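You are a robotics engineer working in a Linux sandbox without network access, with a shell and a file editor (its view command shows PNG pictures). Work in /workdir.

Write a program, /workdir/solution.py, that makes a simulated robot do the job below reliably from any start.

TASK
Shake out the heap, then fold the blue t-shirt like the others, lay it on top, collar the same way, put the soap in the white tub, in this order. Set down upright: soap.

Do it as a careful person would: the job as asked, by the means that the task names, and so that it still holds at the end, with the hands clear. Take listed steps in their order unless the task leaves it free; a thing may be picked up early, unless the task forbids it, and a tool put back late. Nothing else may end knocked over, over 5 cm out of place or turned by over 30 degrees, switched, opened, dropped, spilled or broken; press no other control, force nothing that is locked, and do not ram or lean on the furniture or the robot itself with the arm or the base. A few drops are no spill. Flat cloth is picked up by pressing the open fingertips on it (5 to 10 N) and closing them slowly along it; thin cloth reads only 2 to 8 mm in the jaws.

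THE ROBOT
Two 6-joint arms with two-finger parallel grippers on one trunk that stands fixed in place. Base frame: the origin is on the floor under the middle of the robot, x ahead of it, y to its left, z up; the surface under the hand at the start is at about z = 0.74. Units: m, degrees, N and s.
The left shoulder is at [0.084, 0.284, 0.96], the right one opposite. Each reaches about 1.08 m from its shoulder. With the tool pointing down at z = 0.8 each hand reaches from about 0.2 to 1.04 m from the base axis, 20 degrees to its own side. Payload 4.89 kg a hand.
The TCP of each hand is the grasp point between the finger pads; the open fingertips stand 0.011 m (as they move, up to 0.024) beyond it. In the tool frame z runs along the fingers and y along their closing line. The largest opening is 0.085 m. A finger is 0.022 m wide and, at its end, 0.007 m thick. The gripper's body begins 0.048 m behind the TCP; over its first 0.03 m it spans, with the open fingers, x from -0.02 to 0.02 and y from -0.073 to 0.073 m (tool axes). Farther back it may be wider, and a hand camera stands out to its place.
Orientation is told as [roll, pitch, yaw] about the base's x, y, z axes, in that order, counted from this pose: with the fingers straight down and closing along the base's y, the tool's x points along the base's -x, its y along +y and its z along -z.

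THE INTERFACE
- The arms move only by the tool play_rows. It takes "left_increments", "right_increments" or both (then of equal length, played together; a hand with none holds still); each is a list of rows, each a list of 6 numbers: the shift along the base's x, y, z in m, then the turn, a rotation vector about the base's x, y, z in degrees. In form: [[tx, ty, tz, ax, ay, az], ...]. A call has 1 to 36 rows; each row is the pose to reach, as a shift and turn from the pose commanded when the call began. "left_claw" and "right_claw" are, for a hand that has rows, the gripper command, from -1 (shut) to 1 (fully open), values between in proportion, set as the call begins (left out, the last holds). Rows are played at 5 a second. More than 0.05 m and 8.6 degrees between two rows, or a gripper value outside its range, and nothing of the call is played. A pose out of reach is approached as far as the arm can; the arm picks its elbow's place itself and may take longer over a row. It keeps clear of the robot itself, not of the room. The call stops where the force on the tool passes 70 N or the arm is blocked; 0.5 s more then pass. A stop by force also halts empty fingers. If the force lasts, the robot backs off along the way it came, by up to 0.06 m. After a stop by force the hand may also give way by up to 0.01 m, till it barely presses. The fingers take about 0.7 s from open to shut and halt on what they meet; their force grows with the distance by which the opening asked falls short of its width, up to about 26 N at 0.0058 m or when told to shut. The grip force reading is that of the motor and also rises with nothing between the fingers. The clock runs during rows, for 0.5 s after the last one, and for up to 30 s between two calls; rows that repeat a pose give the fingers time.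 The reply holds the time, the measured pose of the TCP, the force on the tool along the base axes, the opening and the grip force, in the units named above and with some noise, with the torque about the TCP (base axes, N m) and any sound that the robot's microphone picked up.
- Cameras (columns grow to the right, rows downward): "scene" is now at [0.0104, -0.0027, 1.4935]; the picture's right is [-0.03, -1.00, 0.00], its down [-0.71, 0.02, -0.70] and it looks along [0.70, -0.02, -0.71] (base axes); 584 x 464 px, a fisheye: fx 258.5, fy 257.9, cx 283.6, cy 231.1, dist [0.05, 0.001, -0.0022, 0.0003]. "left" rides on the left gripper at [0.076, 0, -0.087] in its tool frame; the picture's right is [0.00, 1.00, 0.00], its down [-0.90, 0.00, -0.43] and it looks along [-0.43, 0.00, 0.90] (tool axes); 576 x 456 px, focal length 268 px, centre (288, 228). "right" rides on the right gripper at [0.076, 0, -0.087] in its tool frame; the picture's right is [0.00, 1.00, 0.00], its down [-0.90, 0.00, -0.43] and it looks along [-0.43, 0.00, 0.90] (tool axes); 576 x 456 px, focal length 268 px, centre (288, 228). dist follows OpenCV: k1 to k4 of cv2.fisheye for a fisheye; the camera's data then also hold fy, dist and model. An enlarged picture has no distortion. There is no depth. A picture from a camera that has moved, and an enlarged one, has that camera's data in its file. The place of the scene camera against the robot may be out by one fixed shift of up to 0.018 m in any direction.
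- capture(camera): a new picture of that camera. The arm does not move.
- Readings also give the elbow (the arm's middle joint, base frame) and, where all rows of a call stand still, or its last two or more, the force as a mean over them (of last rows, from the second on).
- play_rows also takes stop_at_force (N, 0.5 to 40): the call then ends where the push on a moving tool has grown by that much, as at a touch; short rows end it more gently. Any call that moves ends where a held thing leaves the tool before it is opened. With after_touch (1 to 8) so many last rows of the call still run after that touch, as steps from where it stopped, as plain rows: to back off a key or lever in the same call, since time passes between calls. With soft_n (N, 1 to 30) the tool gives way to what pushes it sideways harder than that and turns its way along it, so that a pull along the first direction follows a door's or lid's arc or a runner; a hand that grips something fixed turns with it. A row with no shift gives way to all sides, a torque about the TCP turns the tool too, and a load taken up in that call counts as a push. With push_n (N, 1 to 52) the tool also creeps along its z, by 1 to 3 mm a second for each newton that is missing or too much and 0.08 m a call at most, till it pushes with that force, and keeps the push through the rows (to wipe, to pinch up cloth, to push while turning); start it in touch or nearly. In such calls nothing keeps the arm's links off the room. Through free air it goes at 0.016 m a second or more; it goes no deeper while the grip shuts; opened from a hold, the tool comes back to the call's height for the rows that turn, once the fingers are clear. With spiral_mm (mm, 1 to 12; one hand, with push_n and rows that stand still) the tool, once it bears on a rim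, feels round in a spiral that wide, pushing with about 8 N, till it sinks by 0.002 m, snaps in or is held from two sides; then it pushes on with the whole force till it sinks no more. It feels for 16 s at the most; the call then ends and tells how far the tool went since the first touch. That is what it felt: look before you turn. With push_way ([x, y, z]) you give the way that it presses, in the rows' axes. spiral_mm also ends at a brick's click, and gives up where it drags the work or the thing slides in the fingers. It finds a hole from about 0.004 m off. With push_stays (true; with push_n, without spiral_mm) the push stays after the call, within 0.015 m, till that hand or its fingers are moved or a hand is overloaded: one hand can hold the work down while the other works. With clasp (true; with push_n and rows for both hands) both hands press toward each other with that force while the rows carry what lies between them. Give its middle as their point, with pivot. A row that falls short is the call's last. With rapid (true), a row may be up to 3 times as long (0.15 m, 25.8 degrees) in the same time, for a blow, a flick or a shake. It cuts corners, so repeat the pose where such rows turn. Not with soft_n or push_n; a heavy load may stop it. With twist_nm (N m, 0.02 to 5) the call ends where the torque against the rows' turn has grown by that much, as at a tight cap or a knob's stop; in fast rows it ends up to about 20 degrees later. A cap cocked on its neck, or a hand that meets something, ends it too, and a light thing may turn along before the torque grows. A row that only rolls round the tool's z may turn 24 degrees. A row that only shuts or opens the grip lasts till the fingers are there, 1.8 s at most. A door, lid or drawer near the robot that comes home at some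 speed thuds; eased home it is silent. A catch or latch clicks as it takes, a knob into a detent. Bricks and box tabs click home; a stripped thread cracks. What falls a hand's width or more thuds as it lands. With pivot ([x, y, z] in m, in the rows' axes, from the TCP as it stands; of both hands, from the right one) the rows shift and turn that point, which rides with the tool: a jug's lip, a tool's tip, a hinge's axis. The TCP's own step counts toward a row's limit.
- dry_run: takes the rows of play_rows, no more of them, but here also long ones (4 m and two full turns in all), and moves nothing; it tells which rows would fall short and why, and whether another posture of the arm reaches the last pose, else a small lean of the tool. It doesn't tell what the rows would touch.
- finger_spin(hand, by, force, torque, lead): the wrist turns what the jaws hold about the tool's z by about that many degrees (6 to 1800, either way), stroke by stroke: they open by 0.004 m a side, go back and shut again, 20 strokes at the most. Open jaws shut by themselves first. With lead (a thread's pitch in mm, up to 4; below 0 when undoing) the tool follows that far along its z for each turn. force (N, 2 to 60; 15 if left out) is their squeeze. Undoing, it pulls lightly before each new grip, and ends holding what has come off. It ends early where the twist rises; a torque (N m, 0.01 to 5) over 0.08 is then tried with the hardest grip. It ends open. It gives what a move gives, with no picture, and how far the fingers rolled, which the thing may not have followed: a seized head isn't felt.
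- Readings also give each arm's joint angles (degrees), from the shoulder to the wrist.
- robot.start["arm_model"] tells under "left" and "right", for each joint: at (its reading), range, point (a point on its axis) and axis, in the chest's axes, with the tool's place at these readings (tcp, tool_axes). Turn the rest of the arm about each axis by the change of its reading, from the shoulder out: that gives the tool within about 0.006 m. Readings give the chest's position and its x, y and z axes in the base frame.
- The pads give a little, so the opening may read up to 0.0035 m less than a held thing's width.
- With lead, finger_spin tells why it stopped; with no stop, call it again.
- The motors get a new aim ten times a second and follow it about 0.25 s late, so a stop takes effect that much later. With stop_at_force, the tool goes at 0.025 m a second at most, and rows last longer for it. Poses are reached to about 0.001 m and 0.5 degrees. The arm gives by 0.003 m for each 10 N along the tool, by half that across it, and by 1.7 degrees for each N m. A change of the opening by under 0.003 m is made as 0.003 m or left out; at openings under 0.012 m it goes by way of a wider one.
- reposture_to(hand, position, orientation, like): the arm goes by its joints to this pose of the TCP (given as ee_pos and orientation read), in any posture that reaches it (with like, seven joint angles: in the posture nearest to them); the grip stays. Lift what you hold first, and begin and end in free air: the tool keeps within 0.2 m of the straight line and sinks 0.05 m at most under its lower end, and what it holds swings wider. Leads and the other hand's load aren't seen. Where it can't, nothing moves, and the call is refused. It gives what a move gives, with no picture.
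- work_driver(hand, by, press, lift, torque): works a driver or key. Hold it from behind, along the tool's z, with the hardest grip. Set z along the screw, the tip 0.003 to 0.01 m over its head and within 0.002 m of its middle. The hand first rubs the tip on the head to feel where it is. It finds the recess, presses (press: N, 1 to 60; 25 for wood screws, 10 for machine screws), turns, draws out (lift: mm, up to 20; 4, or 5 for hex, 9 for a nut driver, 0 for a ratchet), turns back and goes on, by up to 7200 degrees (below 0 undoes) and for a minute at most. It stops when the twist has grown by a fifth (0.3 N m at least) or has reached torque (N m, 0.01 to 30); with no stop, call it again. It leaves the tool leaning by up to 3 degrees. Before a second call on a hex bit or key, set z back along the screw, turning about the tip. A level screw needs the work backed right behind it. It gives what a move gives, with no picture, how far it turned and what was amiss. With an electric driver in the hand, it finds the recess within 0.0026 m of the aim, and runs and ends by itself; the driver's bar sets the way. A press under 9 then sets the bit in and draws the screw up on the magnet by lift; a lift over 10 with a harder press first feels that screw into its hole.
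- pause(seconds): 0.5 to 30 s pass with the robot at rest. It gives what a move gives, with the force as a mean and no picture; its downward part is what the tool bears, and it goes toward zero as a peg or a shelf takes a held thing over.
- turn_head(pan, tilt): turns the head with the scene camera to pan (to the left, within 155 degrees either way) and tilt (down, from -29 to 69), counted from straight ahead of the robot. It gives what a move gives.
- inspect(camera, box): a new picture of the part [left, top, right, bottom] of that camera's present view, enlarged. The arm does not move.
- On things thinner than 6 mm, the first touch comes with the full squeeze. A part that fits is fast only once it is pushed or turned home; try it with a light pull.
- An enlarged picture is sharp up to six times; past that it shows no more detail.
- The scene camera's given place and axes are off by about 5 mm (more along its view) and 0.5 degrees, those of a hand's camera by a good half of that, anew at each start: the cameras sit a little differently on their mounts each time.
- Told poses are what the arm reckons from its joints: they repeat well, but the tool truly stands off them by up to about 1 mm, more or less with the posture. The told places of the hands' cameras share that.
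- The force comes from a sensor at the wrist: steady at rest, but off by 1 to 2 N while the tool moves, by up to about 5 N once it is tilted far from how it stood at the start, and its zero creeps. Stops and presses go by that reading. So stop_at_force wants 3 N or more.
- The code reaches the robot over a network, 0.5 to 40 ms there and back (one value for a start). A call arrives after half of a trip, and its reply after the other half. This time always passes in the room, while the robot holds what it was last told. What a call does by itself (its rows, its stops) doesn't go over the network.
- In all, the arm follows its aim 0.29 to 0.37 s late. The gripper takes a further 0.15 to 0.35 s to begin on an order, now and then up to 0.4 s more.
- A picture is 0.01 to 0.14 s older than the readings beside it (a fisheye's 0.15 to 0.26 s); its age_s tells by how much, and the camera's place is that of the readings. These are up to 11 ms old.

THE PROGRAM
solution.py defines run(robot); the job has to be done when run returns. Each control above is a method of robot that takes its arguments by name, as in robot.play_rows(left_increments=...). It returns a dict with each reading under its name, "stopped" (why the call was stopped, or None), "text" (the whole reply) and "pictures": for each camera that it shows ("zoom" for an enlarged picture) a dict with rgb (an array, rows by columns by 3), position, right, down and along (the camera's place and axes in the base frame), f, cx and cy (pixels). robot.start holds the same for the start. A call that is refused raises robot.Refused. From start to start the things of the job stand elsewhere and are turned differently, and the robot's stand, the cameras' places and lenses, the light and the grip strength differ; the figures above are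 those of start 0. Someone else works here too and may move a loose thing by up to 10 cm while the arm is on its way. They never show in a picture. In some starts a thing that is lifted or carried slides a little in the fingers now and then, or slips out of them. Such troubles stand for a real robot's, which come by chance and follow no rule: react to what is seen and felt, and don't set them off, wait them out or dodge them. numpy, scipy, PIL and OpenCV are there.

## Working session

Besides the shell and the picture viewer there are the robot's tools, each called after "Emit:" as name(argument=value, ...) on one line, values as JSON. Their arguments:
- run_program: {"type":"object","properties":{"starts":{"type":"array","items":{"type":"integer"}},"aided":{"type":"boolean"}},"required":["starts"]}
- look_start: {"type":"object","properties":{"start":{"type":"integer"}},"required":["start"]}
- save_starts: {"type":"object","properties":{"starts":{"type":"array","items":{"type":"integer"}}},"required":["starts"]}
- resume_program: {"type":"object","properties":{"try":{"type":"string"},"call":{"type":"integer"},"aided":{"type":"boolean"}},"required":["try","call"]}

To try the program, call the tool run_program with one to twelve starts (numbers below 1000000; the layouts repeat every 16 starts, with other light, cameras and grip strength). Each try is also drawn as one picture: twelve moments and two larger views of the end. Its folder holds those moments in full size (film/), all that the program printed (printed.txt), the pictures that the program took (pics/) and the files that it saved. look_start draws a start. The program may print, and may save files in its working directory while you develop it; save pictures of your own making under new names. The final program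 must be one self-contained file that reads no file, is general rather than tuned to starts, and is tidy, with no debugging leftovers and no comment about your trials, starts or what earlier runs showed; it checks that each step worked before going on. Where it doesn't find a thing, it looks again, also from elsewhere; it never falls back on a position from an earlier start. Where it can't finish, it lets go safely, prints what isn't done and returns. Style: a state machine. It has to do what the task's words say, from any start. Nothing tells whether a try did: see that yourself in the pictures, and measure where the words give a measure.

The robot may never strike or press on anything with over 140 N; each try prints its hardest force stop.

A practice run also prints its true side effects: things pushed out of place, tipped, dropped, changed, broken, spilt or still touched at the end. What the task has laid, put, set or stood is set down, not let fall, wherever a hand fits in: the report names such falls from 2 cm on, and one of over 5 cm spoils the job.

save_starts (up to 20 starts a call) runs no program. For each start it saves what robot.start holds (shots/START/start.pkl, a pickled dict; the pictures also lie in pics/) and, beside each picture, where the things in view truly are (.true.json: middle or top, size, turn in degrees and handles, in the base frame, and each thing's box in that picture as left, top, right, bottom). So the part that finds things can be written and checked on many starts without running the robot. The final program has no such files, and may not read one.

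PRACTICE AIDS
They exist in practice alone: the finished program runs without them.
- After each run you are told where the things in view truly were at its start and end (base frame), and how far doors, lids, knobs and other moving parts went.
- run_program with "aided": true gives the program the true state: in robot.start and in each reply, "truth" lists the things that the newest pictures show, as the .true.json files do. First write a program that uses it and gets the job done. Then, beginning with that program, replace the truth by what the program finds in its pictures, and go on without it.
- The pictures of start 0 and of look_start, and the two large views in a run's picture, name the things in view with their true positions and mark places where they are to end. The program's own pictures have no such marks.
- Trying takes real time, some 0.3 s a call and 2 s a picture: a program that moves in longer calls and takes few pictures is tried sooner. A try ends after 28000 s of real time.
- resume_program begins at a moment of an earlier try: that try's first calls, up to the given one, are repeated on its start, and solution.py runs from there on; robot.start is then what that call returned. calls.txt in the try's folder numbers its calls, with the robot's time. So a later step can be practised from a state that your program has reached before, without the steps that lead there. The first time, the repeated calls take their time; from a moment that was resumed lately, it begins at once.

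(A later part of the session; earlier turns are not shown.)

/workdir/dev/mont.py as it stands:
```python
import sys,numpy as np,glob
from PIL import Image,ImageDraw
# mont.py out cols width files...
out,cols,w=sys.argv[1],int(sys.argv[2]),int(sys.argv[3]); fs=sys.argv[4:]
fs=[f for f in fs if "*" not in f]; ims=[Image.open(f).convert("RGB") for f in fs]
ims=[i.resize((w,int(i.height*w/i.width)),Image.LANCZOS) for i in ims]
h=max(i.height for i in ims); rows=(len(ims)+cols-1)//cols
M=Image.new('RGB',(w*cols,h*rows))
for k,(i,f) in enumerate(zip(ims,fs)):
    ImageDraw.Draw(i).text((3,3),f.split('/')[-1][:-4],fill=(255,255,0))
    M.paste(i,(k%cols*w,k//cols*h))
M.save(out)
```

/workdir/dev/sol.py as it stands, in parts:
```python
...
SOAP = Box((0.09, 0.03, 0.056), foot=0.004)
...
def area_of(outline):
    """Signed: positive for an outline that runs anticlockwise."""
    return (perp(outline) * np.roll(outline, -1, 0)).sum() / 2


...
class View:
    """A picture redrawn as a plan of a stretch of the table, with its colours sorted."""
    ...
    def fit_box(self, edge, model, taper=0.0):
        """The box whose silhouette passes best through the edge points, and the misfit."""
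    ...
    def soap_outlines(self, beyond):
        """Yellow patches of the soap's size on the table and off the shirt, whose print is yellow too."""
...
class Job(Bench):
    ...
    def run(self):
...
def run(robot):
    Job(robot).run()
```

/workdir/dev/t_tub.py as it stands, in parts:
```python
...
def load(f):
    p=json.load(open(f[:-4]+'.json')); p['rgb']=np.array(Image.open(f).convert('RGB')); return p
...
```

View /workdir/dev/v/a.png

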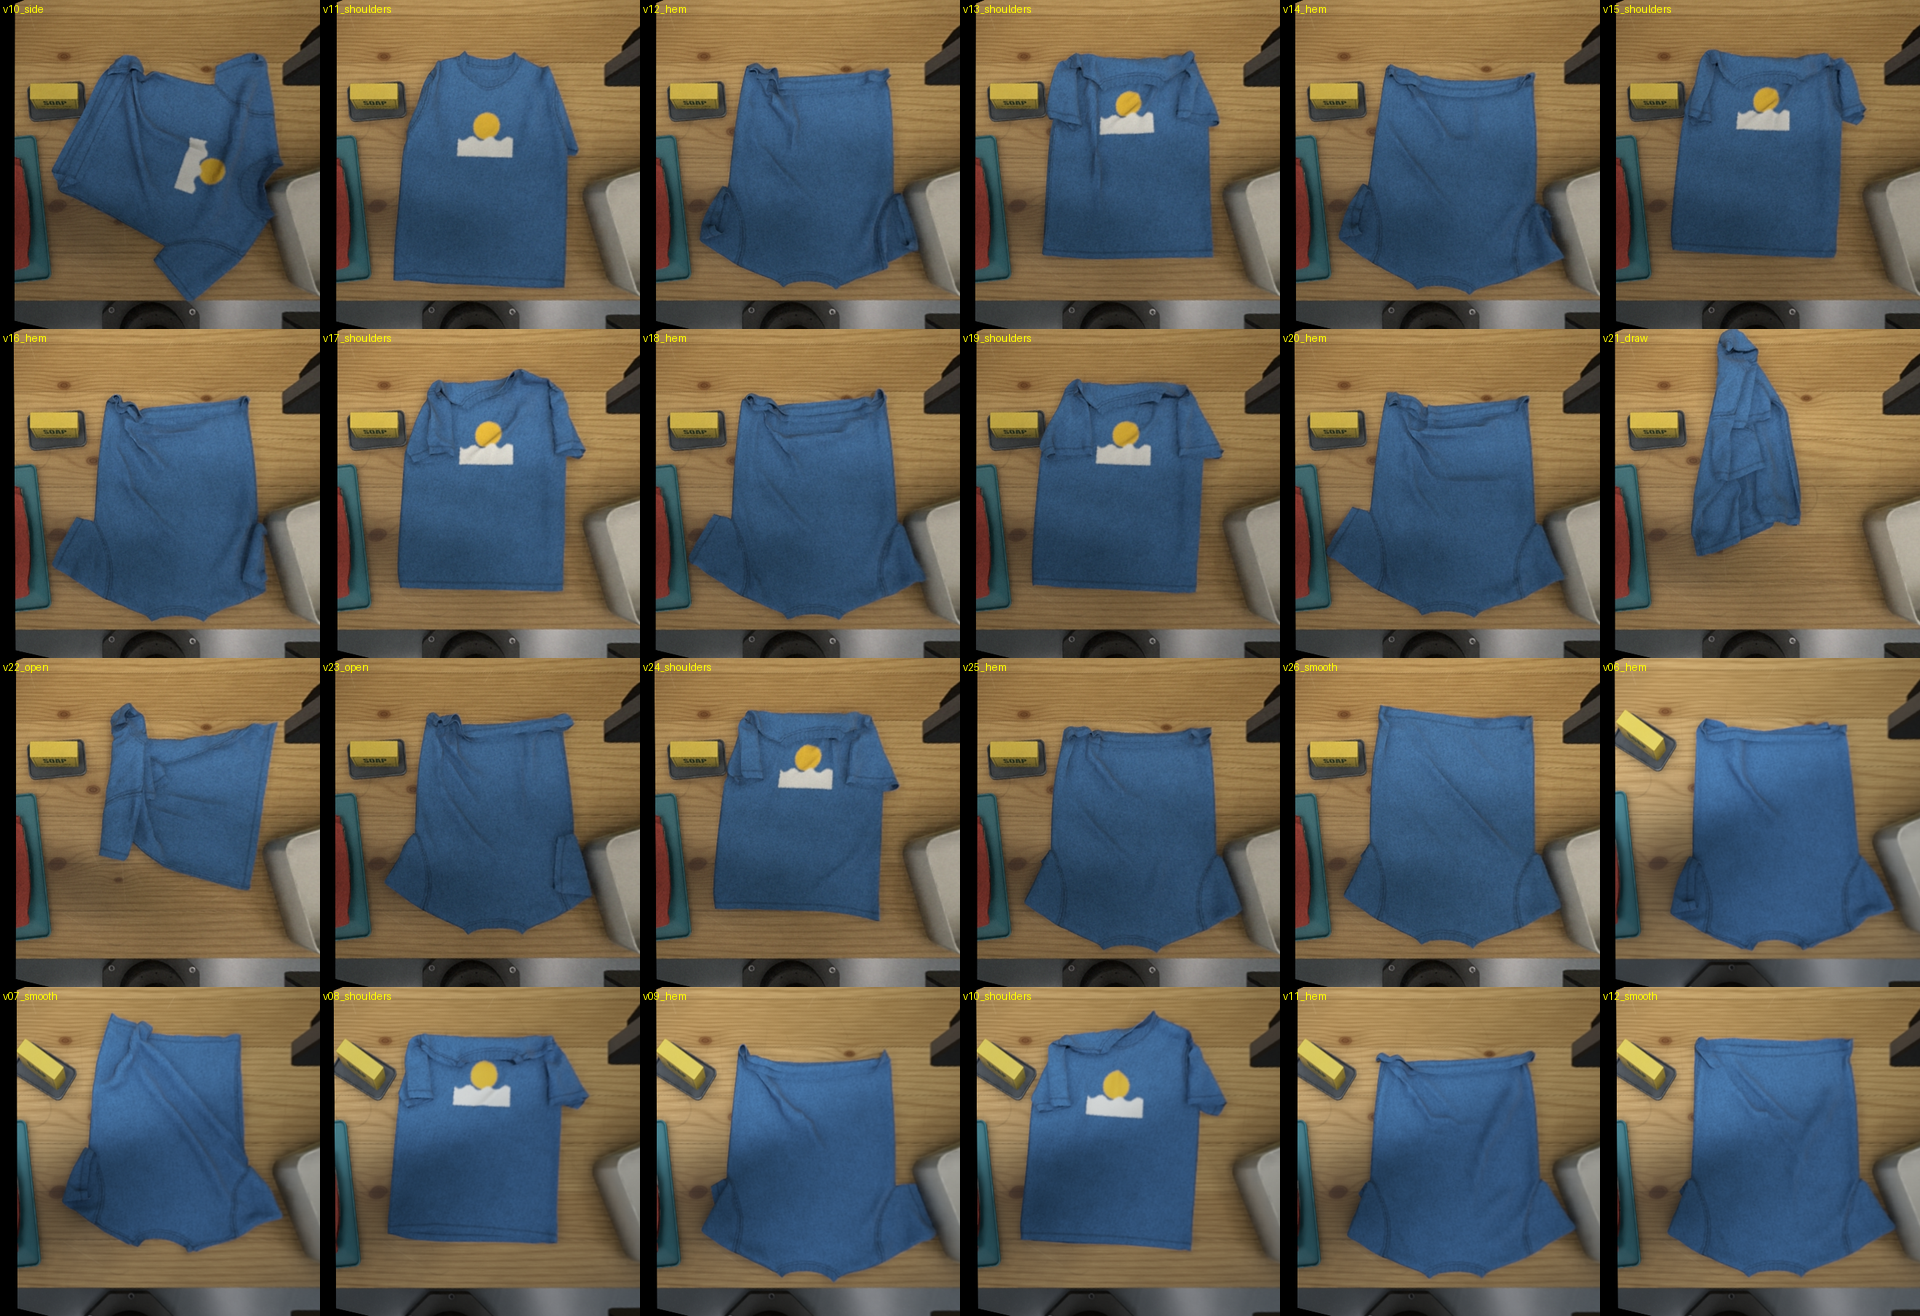

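```bash
cd /workdir; for s in 218 211 220 216 210; do echo == $s; awk '/STATE stack/{f=1} /STATE check_stack/{f=0} f' runs/036_start$s/log.txt | cut -c1-200; done; python3 dev/mont.py dev/v/a.png 5 380 runs/036_start218/v0[6-9]*.png runs/036_start218/v10*.png runs/036_start218/v1[7-9]*.png runs/036_start218/v2[01]*.png runs/036_start211/v0[6-9]*.png runs/036_start211/v10*.png
```

```text
== 218
STATE stack  t177 real 1763 call 105
  #106 t180 l(0.675 0.173 0.021|3 0 -10) F1,0,2 o60.1 r(0.684 0.001 0.021|183 -0 10) F-0,0,-1 o60.1
  #107 t183 l(0.675 0.170 0.007|3 0 -10) F-0,0,2 o60.1 r(0.683 0.004 -0.000|183 -0 9) F-2,-2,10 o61.2
  #108 t186 l(0.676 0.168 0.007|3 0 -10) F-1,-6,10 o4.4 r(0.684 0.008 0.007|183 -0 10) F0,7,12 o10.0
  #109 t189 l(0.535 0.160 0.268|3 1 -24) F0,-1,3 o4.0 r(0.542 -0.001 0.265|183 -2 24) F1,3,-3 o8.1
  #110 t195 l(0.644 0.594 0.061|3 1 -25) F-0,-1,3 o4.0 r(0.650 0.435 0.061|183 5 35) F-1,1,-1 o8.1
  #111 t196 l(0.644 0.594 0.061|3 1 -25) F0,1,3 o40.0 r(0.650 0.435 0.061|183 5 35) F0,0,-3 o40.0
  #112 t198 l(0.641 0.644 0.121|3 1 -25) F0,1,2 o40.0 r(0.653 0.385 0.120|183 5 35) F0,-2,-3 o40.0
STATE stack  t434 real 3674 call 240
  #241 t437 l(0.696 0.155 0.021|-4 -1 -10) F1,-0,2 o60.1 r(0.684 -0.023 0.021|176 1 10) F1,0,-1 o60.1
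  #242 t440 l(0.695 0.153 0.006|-4 -1 -10) F-0,1,2 o60.1 r(0.684 -0.020 0.000|176 1 10) F-2,-1,10 o61.2
  #243 t441 l(0.695 0.151 0.006|-4 -1 -10) F0,-2,8 o5.2 r(0.685 -0.017 0.005|176 1 11) F1,5,12 o9.6
  #244 t444 l(0.555 0.158 0.270|-4 -1 -25) F-0,-1,2 o4.4 r(0.543 -0.009 0.267|176 2 24) F1,2,-3 o8.5
  #245 t450 l(0.644 0.601 0.061|2 1 -25) F-1,-0,4 o4.4 r(0.651 0.437 0.061|183 7 37) F0,1,-3 o8.5
  #246 t452 l(0.644 0.602 0.060|2 1 -25) F0,1,3 o40.4 r(0.651 0.437 0.061|183 7 37) F1,-1,-2 o40.4
  #247 t453 l(0.642 0.652 0.120|2 1 -25) F0,1,3 o40.4 r(0.653 0.387 0.121|183 7 37) F0,-1,-4 o40.4
== 211
STATE stack  t197 real 1863 call 112
  #113 t200 l(0.718 0.213 0.021|-6 -1 -10) F-0,-0,1 o60.0 r(0.698 0.041 0.020|174 1 10) F0,0,-0 o60.0
  #114 t203 l(0.718 0.210 -0.000|-6 -1 -10) F-0,0,6 o60.0 r(0.699 0.045 -0.000|174 1 9) F-2,-1,8 o60.8
  #115 t208 l(0.718 0.209 0.006|-7 -1 -10) F-1,-5,10 o8.4 r(0.700 0.048 0.006|174 2 10) F1,6,11 o9.2
  #116 t211 l(0.578 0.224 0.256|-7 -3 -24) F0,-3,1 o6.8 r(0.558 0.061 0.253|174 2 24) F0,2,-2 o8.0
  #117 t217 l(0.743 0.592 0.061|-2 -1 -25) F-0,-2,2 o6.8 r(0.738 0.432 0.060|179 25 56) F1,0,-2 o7.6
  #118 t218 r(0.738 0.432 0.060|179 26 56) F2,-0,-2 o39.6
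  #119 t220 r(0.736 0.382 0.120|179 26 56) F2,-1,-3 o39.6
  #120 t220 l(0.751 0.604 0.060|-3 -1 -25) F-1,-2,1 o6.8
  #121 t222 l(0.751 0.604 0.060|-3 -1 -25) F-0,-1,1 o40.0
  #122 t223 l(0.752 0.655 0.120|-2 -1 -25) F-0,-1,1 o40.0
STATE stack  t457 real 3633 call 238
  #239 t460 l(0.716 0.173 0.021|2 0 -10) F1,0,0 o60.0 r(0.723 0.003 0.020|182 -0 10) F0,0,-0 o60.4
  #240 t463 l(0.716 0.170 0.000|2 1 -10) F-1,1,7 o60.8 r(0.723 0.006 -0.001|182 -0 9) F-2,-2,9 o61.6
  #241 t466 l(0.717 0.166 0.006|2 0 -11) F1,-9,11 o7.2 r(0.723 0.011 0.005|182 -0 11) F1,9,12 o14.0
  #242 t469 l(0.576 0.163 0.261|2 1 -24) F-0,-8,1 o6.8 r(0.581 0.003 0.259|182 -1 24) F1,8,-2 o12.4
  #243 t475 l(0.743 0.589 0.060|-2 -1 -25) F-1,-6,1 o6.8 r(0.737 0.431 0.060|179 25 56) F2,5,-1 o12.0
  #244 t477 r(0.738 0.432 0.061|179 25 56) F2,-1,-2 o40.0
  #245 t478 r(0.736 0.380 0.120|178 25 56) F2,-1,-2 o40.0
  #246 t479 l(0.754 0.606 0.060|-2 -1 -25) F-0,-1,1 o6.8
  #247 t481 l(0.754 0.606 0.060|-2 -1 -25) F0,-0,1 o39.6
  #248 t482 l(0.755 0.656 0.120|-2 -1 -25) F0,0,1 o39.6
== 220
STATE stack  t281 real 2588 call 146
  #147 t284 l(0.715 0.192 0.021|4 1 -10) F-0,0,0 o60.5 r(0.728 0.014 0.021|185 -1 10) F0,0,0 o60.5
  #148 t287 l(0.715 0.188 0.000|4 1 -10) F-2,2,8 o61.1 r(0.728 0.018 0.000|184 -1 10) F-3,-3,8 o61.1
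  #149 t290 l(0.716 0.185 0.008|4 1 -11) F0,-7,11 o7.2 r(0.729 0.022 0.007|185 -1 11) F-2,9,14 o10.4
  #150 t293 l(0.574 0.176 0.260|4 2 -24) F-0,-4,-1 o6.4 r(0.588 0.008 0.258|185 -2 24) F-1,5,-0 o9.1
  #151 t298 l(0.707 0.608 0.061|4 2 -25) F-1,-2,-0 o6.4 r(0.721 0.442 0.061|185 23 58) F-3,4,2 o8.8
  #152 t300 r(0.722 0.441 0.061|185 23 58) F-2,1,2 o39.7
  #153 t301 r(0.726 0.391 0.121|185 24 58) F-2,1,2 o39.7
  #154 t303 l(0.735 0.653 0.060|5 2 -25) F-1,-1,0 o6.4
  #155 t304 l(0.735 0.653 0.060|5 2 -25) F-1,0,-0 o40.3
  #156 t306 l(0.731 0.702 0.120|5 2 -25) F-1,1,-1 o40.3
== 216
STATE stack  t248 real 2373 call 131
  #132 t251 l(0.670 0.142 0.021|3 0 -10) F-0,0,1 o60.4 r(0.678 -0.032 0.021|183 -1 10) F1,0,-1 o60.4
  #133 t254 l(0.670 0.138 0.001|3 1 -10) F-2,2,8 o60.8 r(0.679 -0.029 0.001|183 -1 10) F-2,-2,9 o61.2
  #134 t257 l(0.672 0.134 0.006|3 1 -11) F1,-11,11 o6.8 r(0.680 -0.024 0.007|183 -0 11) F2,9,10 o8.4
  #135 t260 l(0.529 0.129 0.256|3 1 -24) F0,-9,-0 o6.8 r(0.538 -0.033 0.255|183 -1 24) F2,9,-2 o7.2
  #136 t265 l(0.608 0.497 0.060|-7 -3 -25) F-2,-7,1 o6.5 r(0.587 0.339 0.061|173 3 25) F2,8,0 o7.2
  #137 t267 l(0.608 0.498 0.060|-7 -3 -25) F0,-0,1 o40.3 r(0.588 0.339 0.061|172 3 24) F1,0,-1 o39.9
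  #138 t268 l(0.615 0.550 0.120|-7 -3 -25) F0,-0,0 o40.3 r(0.582 0.286 0.120|172 3 24) F1,0,-2 o39.9
== 210
STATE stack  t210 real 1858 call 116
  #117 t214 l(0.713 0.082 0.020|-5 -1 -10) F1,0,0 o60.3 r(0.698 -0.084 0.020|174 1 10) F-1,0,0 o60.0
  #118 t217 l(0.713 0.079 -0.000|-5 -1 -10) F-1,2,8 o61.5 r(0.698 -0.080 0.000|174 1 10) F-1,-2,8 o61.2
  #119 t221 l(0.713 0.075 0.005|-5 -1 -11) F-0,-7,10 o7.5 r(0.699 -0.076 0.006|175 1 11) F1,10,12 o11.6
  #120 t224 l(0.573 0.088 0.267|-5 -3 -24) F0,-5,0 o6.7 r(0.558 -0.065 0.266|175 2 24) F-0,6,-0 o9.3
  #121 t229 l(0.702 0.457 0.060|5 2 -25) F1,-3,1 o6.7 r(0.714 0.306 0.062|185 -2 25) F-2,4,0 o9.3
  #122 t231 l(0.701 0.457 0.060|5 2 -25) F1,0,1 o40.0 r(0.714 0.306 0.061|185 -2 25) F-1,0,-0 o40.0
  #123 t233 l(0.697 0.509 0.121|5 2 -25) F2,0,0 o40.0 r(0.720 0.254 0.121|185 -2 25) F-1,0,-0 o40.0
```

View /workdir/dev/v/a.png

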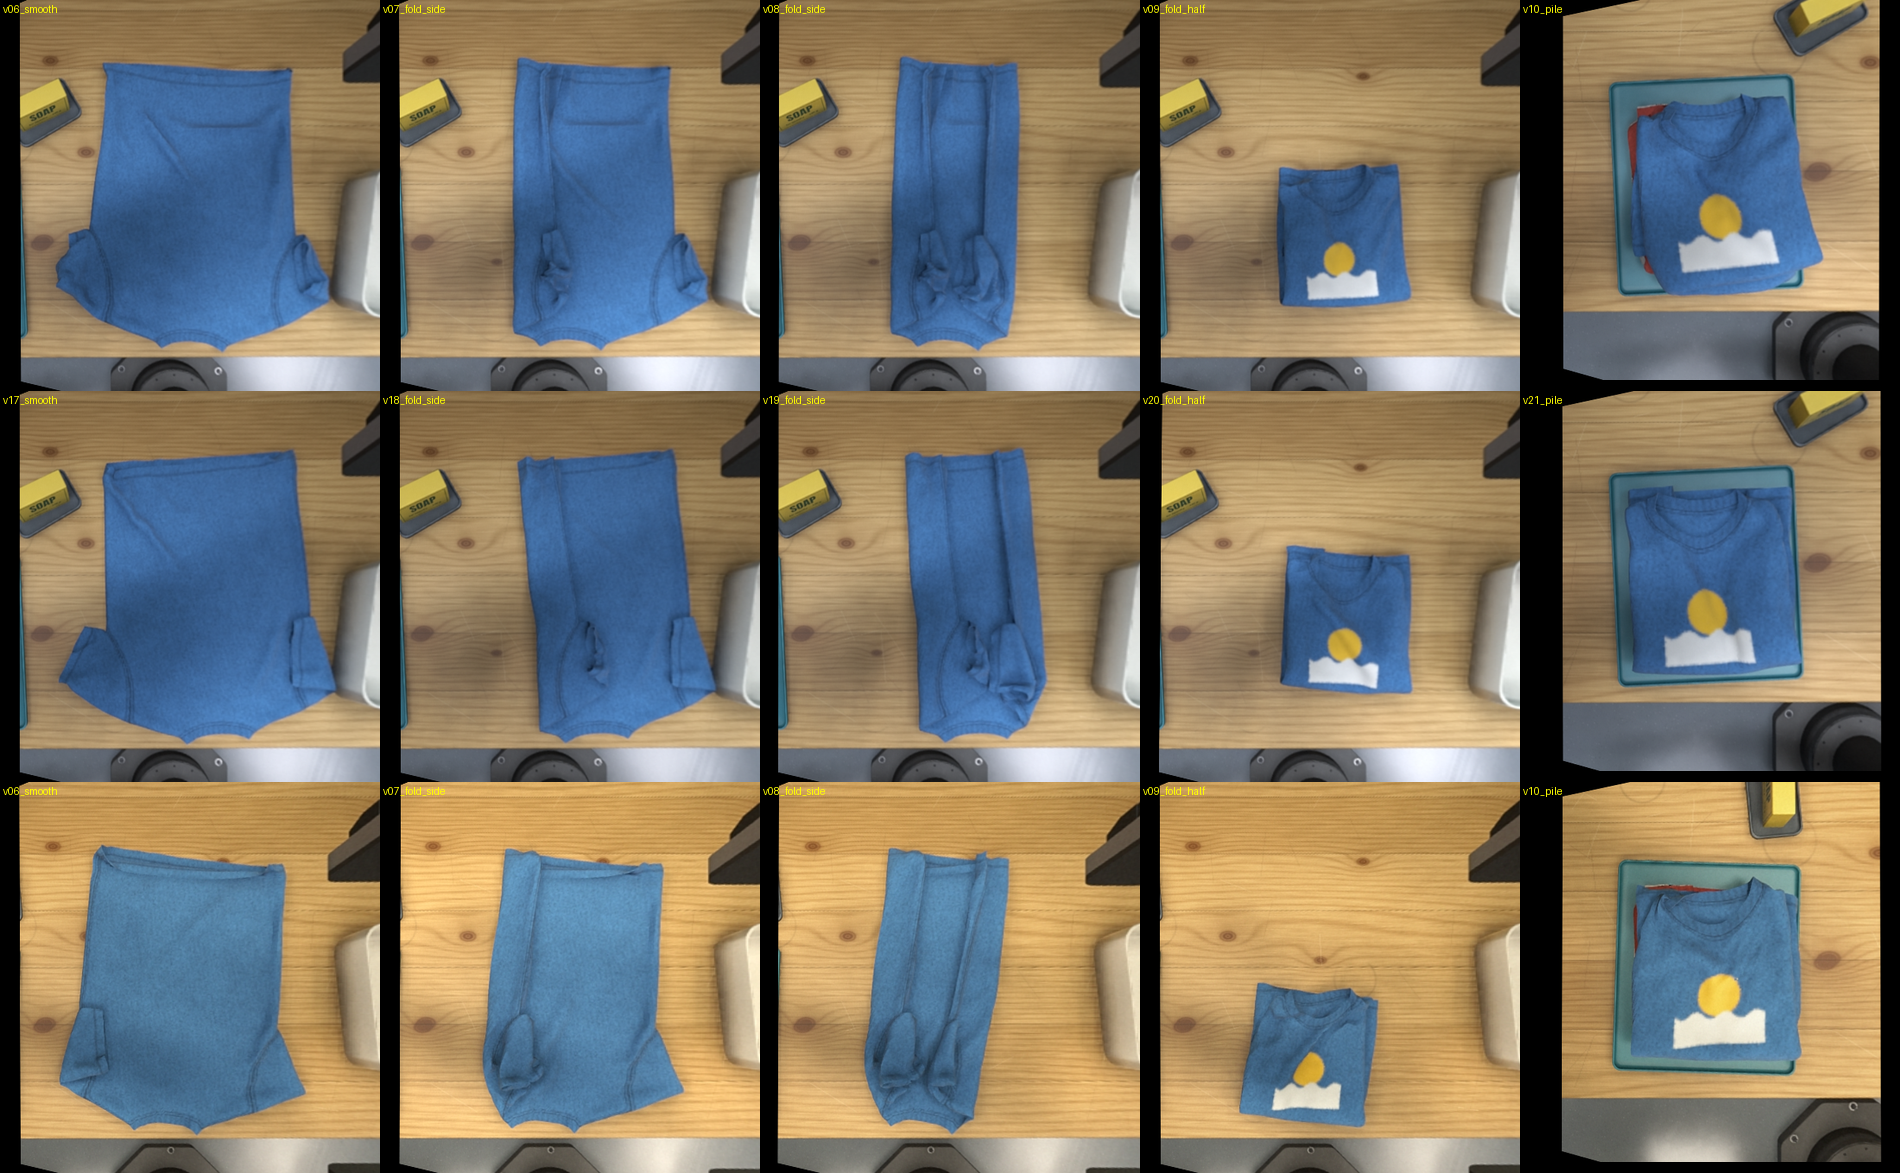

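```bash
cd /workdir; cat > dev/t_press.py <<'E'
import re,glob,sys
for f in sorted(glob.glob('runs/%s_start*/log.txt'%sys.argv[1])):
    L=[l for l in open(f)]; st=None; prev=None; out=[]
    for l in L:
        if l.startswith('STATE'): st=l.split()[1]; prev=None; continue
        m=re.findall(r'([lr])\(([-\d.]+) ([-\d.]+) ([-\d.]+)\|[^)]*\) F([-\d]+),([-\d]+),([-\d]+) o([\d.]+)',l)
        if not m: continue
        cur={x[0]:x for x in m}
        if prev:
            for h in cur:
                if h in prev and float(prev[h][7])>28 and float(cur[h][7])<16 and st!='move_soap' and float(cur[h][3])<0.04 and int(cur[h][6])>2:
                    out.append((st,h,float(prev[h][3]),int(prev[h][6]),float(cur[h][7])))
        prev=cur
    bad=[o for o in out if o[2]>0.0025 and o[3]<5]
    print(f[5:17],len(out),'early:',bad)
E
python3 dev/t_press.py 036; awk '/STATE check_soap/{f=1} f' runs/036_start222/log.txt | cut -c1-180 | head -70
python3 - <<'E'
import glob,subprocess,re
fs=[]
for d in sorted(glob.glob('/workdir/runs/036_start*')):
    v=sorted(glob.glob(d+'/v*.png'))
    for i,f in enumerate(v):
        if 'fold_half' in f: fs+= [v[i-3],v[i-1]]
subprocess.run(['python3','dev/mont.py','dev/v/a.png','6','320']+fs[:24])
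E
```

```text
036_start210 16 early: []
036_start211 32 early: []
036_start212 24 early: []
036_start213 19 early: []
036_start214 47 early: [('spread', 'l', 0.005, 3, 3.6)]
036_start216 19 early: []
036_start218 43 early: [('draw', 'l', 0.004, 2, 6.0), ('spread', 'l', 0.006, 3, 8.5), ('fold_half', 'l', 0.005, 2, 3.6), ('stack', 'l', 0.007, 2, 4.4), ('spread', 'r', 0.008, 4, 0.0), ('spread', 'r', 0.009, 4, 0.0), ('spread', 'r', 0.009, 3, 1.6), ('spread', 'l', 0.004, 2, 2.3), ('spread', 'r', 0.011, 4, 2.0), ('spread', 'r', 0.005, 2, 2.0), ('fold_side', 'l', 0.008, 4, 4.8), ('fold_half', 'l', 0.004, 2, 3.2), ('stack', 'l', 0.006, 2, 5.2), ('spread', 'l', 0.004, 4, 2.9)]
036_start219 22 early: [('spread', 'l', 0.004, 4, 8.4)]
036_start220 22 early: [('spread', 'l', 0.012, 4, 4.5), ('spread', 'r', 0.008, 4, 2.4), ('fold_side', 'r', 0.006, 4, 2.9)]
036_start221 19 early: []
036_start222 19 early: []
036_start223 18 early: []
STATE check_soap  t266 real 2598 call 146
  #147 t269 l(0.479 0.700 0.400|-90 -0 -0) F0,-0,0 o85.1 r(0.676 -0.328 0.421|90 -0 -0) F-0,-0,-0 o84.7
  #149 t271 l(0.868 0.304 0.280|-90 0 0) F0,0,0 o85.1 r(0.480 -0.700 0.399|90 0 -0) F-0,-1,-1 o84.7
STATE move_soap  t271 real 2604 call 150
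  #151 t274 l(0.931 0.327 0.118|21 -0 -0) F-0,0,1 o70.3 r(0.481 -0.699 0.400|90 0 -0) F-0,-0,-0 o69.9
  #153 t275 l(0.931 0.326 0.073|21 -0 -0) F1,1,1 o70.3
  #154 t278 l(0.932 0.327 0.018|22 0 0) F1,0,1 o70.3
  #155 t279 l(0.932 0.327 0.018|22 0 0) F0,0,1 o30.0
  #156 t282 l(0.902 0.075 0.036|22 0 0) F0,1,-0 o30.0
  #157 t284 l(0.748 0.075 0.036|22 0 0) F0,0,-1 o30.0
  #158 t286 l(0.748 0.075 0.014|21 0 0) F1,0,2 o30.0 stopped in row 8 (left hand): the force on the tool changed by as much as was asked; the commanded pose now lies on the row's l
  #159 t287 l(0.748 0.075 0.014|22 0 0) F0,0,3 o55.5
  #160 t289 l(0.748 0.074 0.114|22 0 0) F0,-1,-0 o55.5
STATE check_soap  t289 real 2631 call 160
  #161 t292 l(0.479 0.700 0.401|-90 -0 -0) F0,0,2 o85.1 r(0.676 -0.326 0.420|90 -0 -0) F-0,0,-1 o84.7
  #163 t294 l(0.688 0.055 0.280|-90 -0 -0) F-0,-0,1 o85.1 r(0.479 -0.700 0.400|90 -0 -0) F0,-0,0 o84.7
STATE move_soap  t294 real 2640 call 164
  #165 t298 l(0.480 0.701 0.400|-90 0 0) F0,-1,1 o70.3 r(0.748 0.071 0.118|21 0 0) F-0,0,-0 o69.9
move_soap: the soap is no longer where it was
STATE check_soap  t298 real 2646 call 166
  #167 t300 l(0.480 0.700 0.401|-90 -0 -0) F0,0,-0 o85.1 r(0.677 -0.327 0.420|90 -0 0) F-0,0,0 o84.7
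  #169 t303 l(0.688 0.050 0.280|-90 -0 -0) F0,-0,1 o85.1 r(0.480 -0.701 0.400|90 0 -0) F0,-0,-0 o84.7
STATE move_soap  t303 real 2656 call 170
  #171 t306 l(0.480 0.701 0.400|-90 0 -0) F0,1,1 o70.3 r(0.748 0.072 0.118|21 -0 0) F-0,0,0 o69.9
move_soap: the soap is no longer where it was
STATE check_soap  t306 real 2661 call 172
  #173 t309 l(0.480 0.700 0.400|-90 0 -0) F1,-0,0 o85.1 r(0.676 -0.327 0.420|90 0 0) F-0,-0,-0 o84.7
  #175 t311 l(0.687 0.050 0.280|-90 -0 0) F0,0,-0 o85.1 r(0.480 -0.700 0.400|90 0 0) F-0,-0,-1 o84.7
STATE move_soap  t311 real 2668 call 176
  #177 t315 l(0.480 0.701 0.400|-90 0 0) F0,0,0 o70.3 r(0.748 0.071 0.118|21 -0 0) F-0,0,-0 o69.9
move_soap: the soap is no longer where it was
STATE check_soap  t315 real 2674 call 178
  #179 t317 l(0.481 0.700 0.400|-90 0 0) F0,-1,1 o85.1 r(0.676 -0.326 0.421|90 0 0) F-1,0,-1 o84.7
  #181 t320 l(0.687 0.051 0.281|-90 -0 -0) F0,0,1 o85.1 r(0.480 -0.701 0.400|90 -0 -0) F-0,0,-0 o84.7
STATE move_soap  t320 real 2681 call 182
  #183 t323 l(0.480 0.700 0.400|-90 -0 0) F1,0,1 o70.3 r(0.748 0.071 0.117|22 -0 -0) F-1,0,-0 o69.9
move_soap: the soap is no longer where it was
STATE check_soap  t323 real 2686 call 184
  #185 t326 l(0.480 0.700 0.400|-90 -0 0) F0,-1,1 o85.1 r(0.676 -0.326 0.421|90 0 0) F-0,-0,-0 o85.1
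  #187 t329 l(0.687 0.050 0.280|-90 0 -0) F1,1,1 o85.1 r(0.480 -0.700 0.400|90 -0 -0) F-0,-0,0 o85.1
STATE move_soap  t329 real 2694 call 188
  #189 t332 l(0.480 0.701 0.400|-90 0 -0) F0,1,-0 o70.3 r(0.748 0.071 0.118|21 0 -0) F-1,0,-0 o70.3
move_soap: the soap is no longer where it was
STATE check_soap  t332 real 2698 call 190
  #191 t334 l(0.480 0.700 0.400|-90 -0 0) F1,-0,0 o85.1 r(0.675 -0.328 0.419|90 -0 -0) F-0,-0,-0 o85.1
  #193 t337 l(0.687 0.051 0.280|-90 -0 -0) F0,0,1 o85.1 r(0.479 -0.700 0.400|90 -0 -0) F-0,-0,-0 o85.1
STATE move_soap  t337 real 2706 call 194
  #195 t340 l(0.479 0.700 0.400|-90 -0 -0) F-0,0,-0 o70.3 r(0.748 0.072 0.118|21 -0 -0) F-0,-1,-1 o70.3
  #197 t341 r(0.747 0.071 0.073|21 0 0) F-0,-0,0 o70.3
  #198 t344 r(0.748 0.070 0.018|21 0 0) F-0,0,0 o70.3
  #199 t346 r(0.747 0.071 0.018|21 -0 0) F-1,-0,0 o30.0
  #200 t348 r(0.748 -0.081 0.036|21 0 -0) F-0,0,-1 o30.0
  #201 t351 r(0.676 -0.348 0.117|21 -0 0) F-1,1,-2 o30.0
  #202 t355 r(0.676 -0.348 0.035|21 0 0) F-0,0,-1 o30.0
  #203 t357 r(0.676 -0.348 0.022|21 0 0) F0,-0,1 o30.0 stopped in row 6 (right hand): the force on the tool changed by as much as was asked; the commanded pose now lies on the row'
  #204 t358 r(0.676 -0.348 0.022|21 0 0) F-0,-0,0 o55.5
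  #205 t360 r(0.676 -0.348 0.122|21 0 0) F-1,-0,-1 o55.5
STATE check_soap  t360 real 2739 call 205
  #206 t362 l(0.480 0.700 0.400|-90 -0 -0) F0,-0,-0 o85.1 r(0.676 -0.328 0.420|90 0 -0) F-1,-0,-0 o85.1
  #208 t364 l(0.480 0.701 0.401|-90 0 -0) F-0,0,-0 o85.1 r(0.616 -0.328 0.280|90 0 -0) F0,-0,0 o85.1
  #210 t366 l(0.480 0.700 0.400|-90 -0 0) F-0,0,1 o85.1 r(0.480 -0.700 0.400|90 -0 0) F-0,-0,-0 o85.1
END real 2749
```

View /workdir/dev/v/a.png

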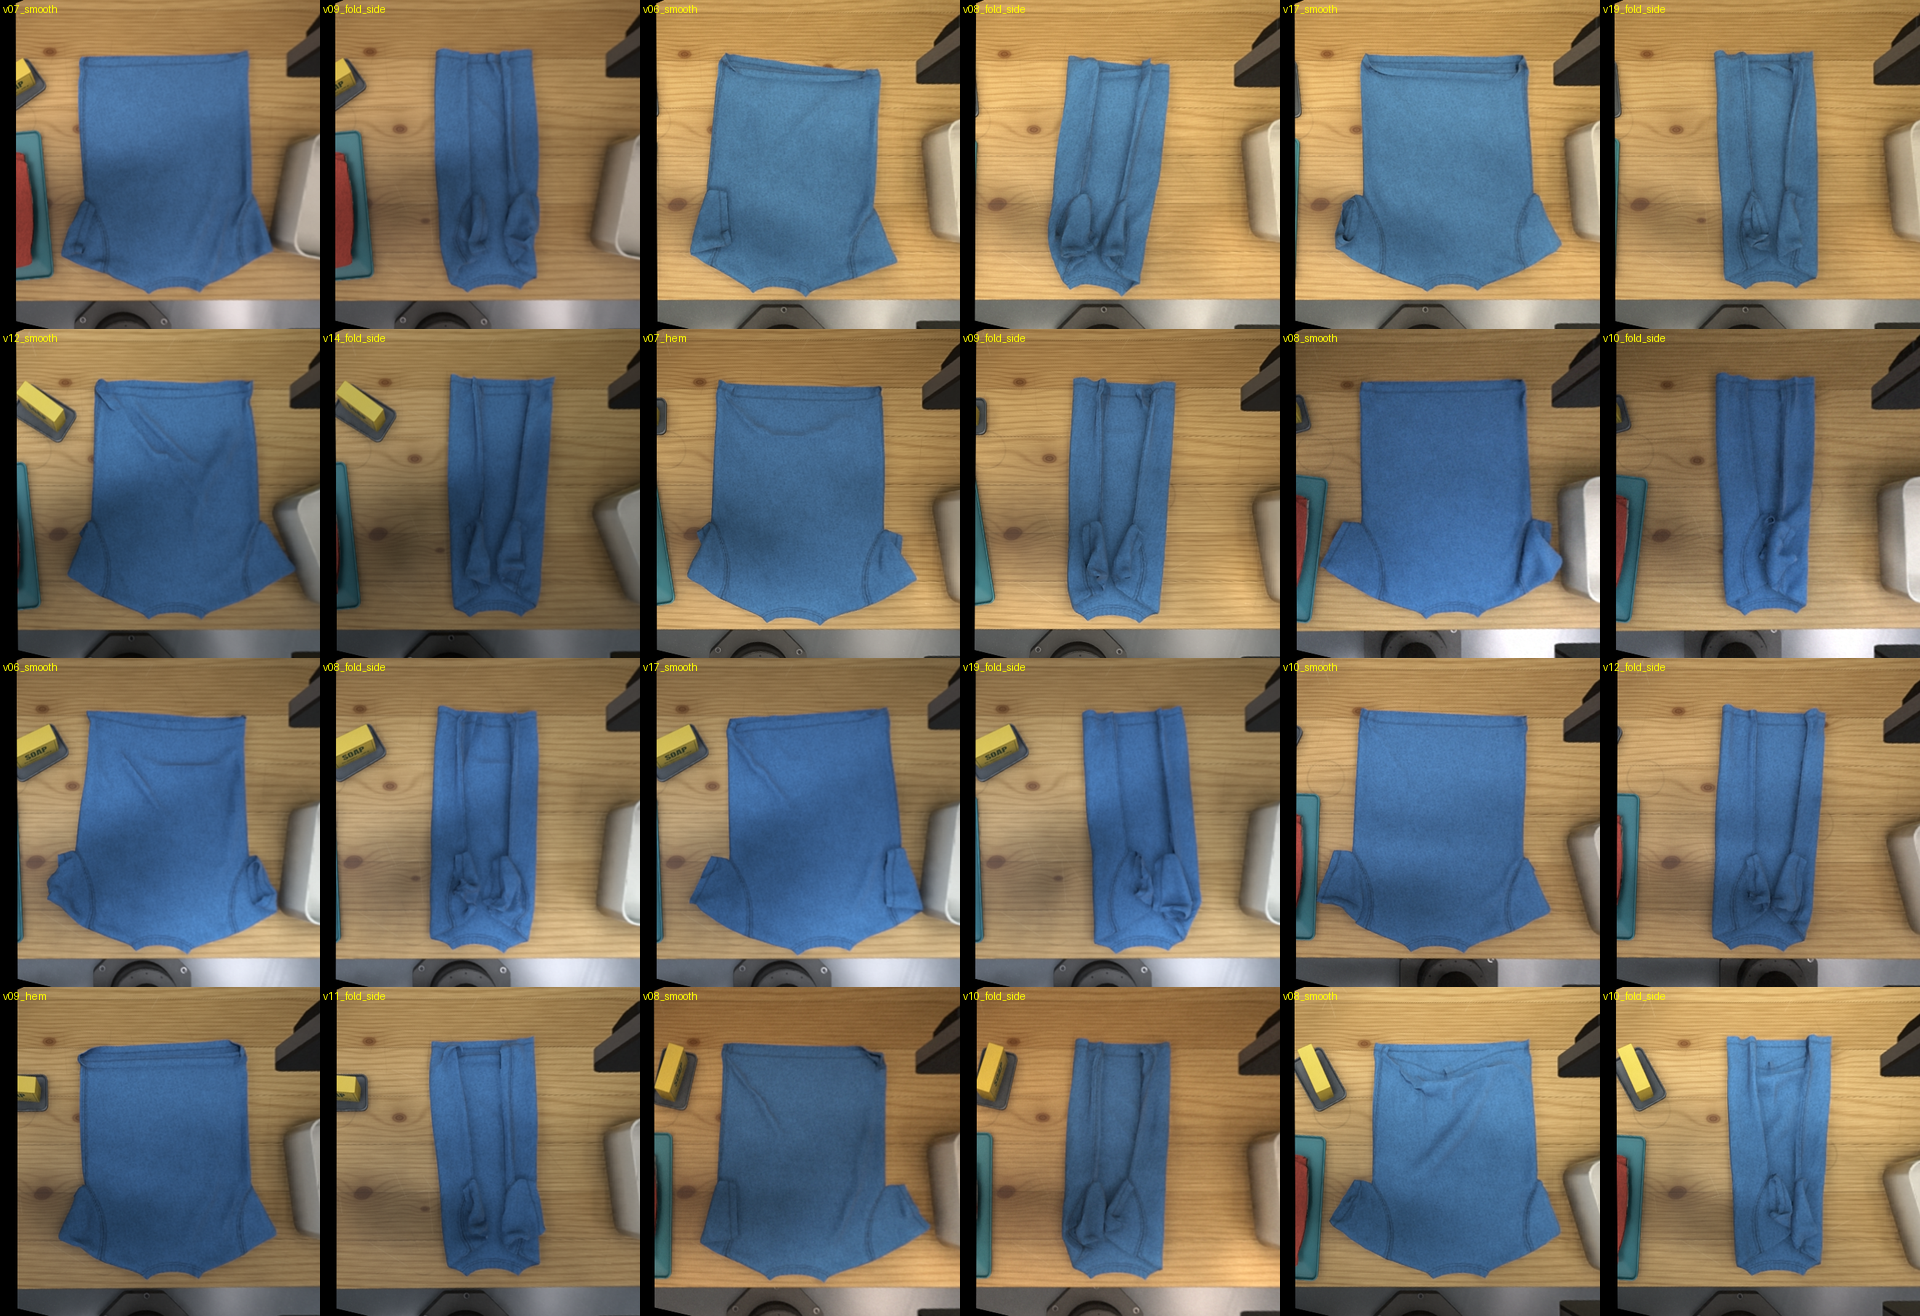

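```bash
cd /workdir; ls runs/036_start222/pics | tail -42 | tr '\n' ' '; cat shots/0/pics/*scene.true.json | python3 -c "
import json,sys
d=json.load(sys.stdin)
for t in (d if isinstance(d,list) else d.get('things',d)):
    if 'shirt' in json.dumps(t): print(json.dumps(t))
" | cut -c1-900; ls runs | tr '\n' ' '
```

```text
183_left.json 183_left.png 194_right.json 194_right.png 196_left.json 196_left.png 199_right.json 199_right.png 201_right.json 201_right.png 203_left.json 203_left.png 205_right.json 205_right.png 207_right.json 207_right.png 209_left.json 209_left.png 212_right.json 212_right.png 214_right.json 214_right.png 216_left.json 216_left.png 218_right.json 218_right.png 220_right.json 220_right.png 222_left.json 222_left.png 225_right.json 225_right.png 227_right.json 227_right.png 229_left.json 229_left.png 231_right.json 231_right.png 243_right.json 243_right.png 245_right.json 245_right.png {"name": "blue t-shirt", "centre": [0.615, 0.13, 0.775], "corners": [[0.506, 0.198, 0.744], [0.587, 0.03, 0.746], [0.713, 0.064, 0.75], [0.653, 0.215, 0.75]], "top_z": 0.868, "own_corners": [[0.534, 0.135, 0.742], [0.61, 0.153, 0.741], [0.632, 0.032, 0.741], [0.554, 0.203, 0.743]], "lies_open": 0.17, "neck": [0.706, 0.077, 0.741], "box": [214, 225, 270, 282]}
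{"name": "folded red t-shirt", "centre": [0.514, 0.503, 0.775], "size": [0.215, 0.244, 0.021], "yaw": -87.0, "tilt": 0, "foot_top_z": [0.765, 0.785], "box": [107, 247, 171, 304]}
{"name": "folded white t-shirt", "centre": [0.524, 0.507, 0.754], "size": [0.215, 0.244, 0.021], "yaw": -88.0, "tilt": 0, "foot_top_z": [0.742, 0.766], "box": [108, 252, 172, 307]}
{"name": "t-shirt tray", "centre": [0.518, 0.504, 0.746], "size": [0.26, 0.3, 0.012], "yaw": -88.0, "tilt": 0, "foot_top_z": [0.74, 0.752], "box": [98, 244, 183, 319]}
002_start0 003_start0 004_start0 005_start0 005_start1 005_start3 005_start5 006_start0 006_start1 006_start10 006_start6 006_start7 006_start8 007_start8 008_start0 009_start0 009_start1 009_start11 009_start12 009_start2 009_start3 009_start4 009_start5 009_start8 009_start9 010_start4 011_start4 012_start4 013_start4 014_start4 015_start4 016_start4 018_start1 018_start11 018_start12 018_start13 018_start4 018_start7 019_start0 019_start2 020_start1 020_start11 020_start12 020_start13 020_start2 020_start4 020_start7 020_start9 021_start7 022_start7 023_start7 024_start7 025_start7 026_start7 027_start7 028_start7 029_start7 030_start32 030_start33 030_start34 030_start35 030_start36 030_start37 030_start38 030_start39 030_start41 030_start43 030_start44 030_start47 031_start48 031_start49 031_start50 031_start51 031_start52 031_start53 031_start54 031_start55 031_start57 031_start59 031_start60 031_start63 032_start60 035_start60 036_start210 036_start211 036_start212 036_start213 036_start214 036_start216 036_start218 036_start219 036_start220 036_start221 036_start222 036_start223 
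```

```bash
cd /workdir/dev; cat t_soap.py | head -40; cat ds.py; cat > t_s2.py <<'E'
import sys,json,numpy as np,cv2
from PIL import Image
from sol import *
def load(p):
    d=json.load(open(p+'.json')); d['rgb']=np.array(Image.open(p+'.png').convert('RGB')); return d
ims=[]
for n in ('199_right','205_right','231_right'):
    p=load('/workdir/runs/036_start222/pics/'+n)
    v=View(p,np.array([0.748,0.071]),(0.1,0.1),grain=0.001)
    o=v.soap_outlines(0.4); print(n,[round(area_of(x),4) for x in o],[v.fit_box(x,SOAP) for x in o])
    m=v.rgb.copy(); m[v.yellow]=(255,0,255)
    ims.append(np.hstack([cv2.resize(p['rgb'],(505,400)),cv2.resize(v.rgb,(400,400)),cv2.resize(m,(400,400))]))
Image.fromarray(np.vstack(ims)).save('v/a.png')
E
python3 t_s2.py
```

```text
import sys; sys.path.insert(0,'/workdir/dev')
from t_tub import *
ims=[]
for f in sorted(glob.glob('/workdir/runs/030_start*/pics/*right.png')):
    n=int(re.search(r'start(\d+)',f).group(1)); t=TR[n%16]['white tub']; c=np.array(t['centre'][:2]); p=load(f)
    if n not in(32,33,38,39,41,43,35) or not(1.1<p['position'][2]<1.16 and np.linalg.norm(p['position'][:2]-c)<0.2): continue
    v=m.View(p,c,(0.17,0.17),grain=0.001)
    k=np.zeros_like(v.rgb); k[v.wood]=(200,120,0); k[v.white]=255; k[v.yellow]=(255,255,0)
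    print(f[14:],[(b.centre.round(3),round(b.yaw),round(e,4)) for b,e in (v.fit_box(o,m.SOAP) for o in v.soap_outlines(0.3))])
    ims.append(np.vstack([v.rgb,k]))
Image.fromarray(np.hstack(ims)).resize((1900,int(1900*2/len(ims)))).save('/workdir/dev/v/m.png')
import sys,glob,pickle,re; sys.path.insert(0,'/workdir/dev')
import numpy as np, cv2
from PIL import Image, ImageDraw
import sol as m
def files(runs): return [f for r in runs for f in sorted(glob.glob(f'/workdir/runs/{r}_start*/v*.pkl')) if not re.search('pile|fold_half',f)]
def shirt(f):
    d=pickle.load(open(f,'rb'))
    if not isinstance(d,dict) or 'cam' not in d or d['cam'] is None: return None,None
    return m.View(d['cam'],(d['E']+0.28,d['yc']),(0.34,0.33)).find_shirt(),d
def tag(f): return f.split('start')[1][:-4].replace('/v',':')
def sheet(items,out,cols=10,w=190):
    ims=[]
    for im,t in items:
        i=Image.fromarray(im).resize((w,int(w*im.shape[0]/im.shape[1])),Image.LANCZOS); ImageDraw.Draw(i).text((2,2),t,fill=(255,255,255)); ims.append(np.array(i))
    ims+=[ims[0]*0]*(-len(ims)%cols)
    Image.fromarray(np.vstack([np.hstack(ims[k:k+cols]) for k in range(0,len(ims),cols)])).save(out)
def px(v,p): return tuple(int(x) for x in v.cells(np.array(p))[::-1])
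199_right [np.float64(0.006)] [(Box(size=(0.09, 0.03, 0.056), foot=0.004, centre=array([0.7465936 , 0.07305232]), yaw=np.float64(23.627371074828034)), np.float64(0.004215014022614847))]
205_right [np.float64(0.0062)] [(Box(size=(0.09, 0.03, 0.056), foot=0.004, centre=array([0.7465688 , 0.07253351]), yaw=np.float64(24.17772512920476)), np.float64(0.0049212725083199495))]
231_right [np.float64(0.0057)] [(Box(size=(0.09, 0.03, 0.056), foot=0.004, centre=array([0.74680712, 0.07321717]), yaw=np.float64(23.095106520476293)), np.float64(0.0032975644799934176))]
```

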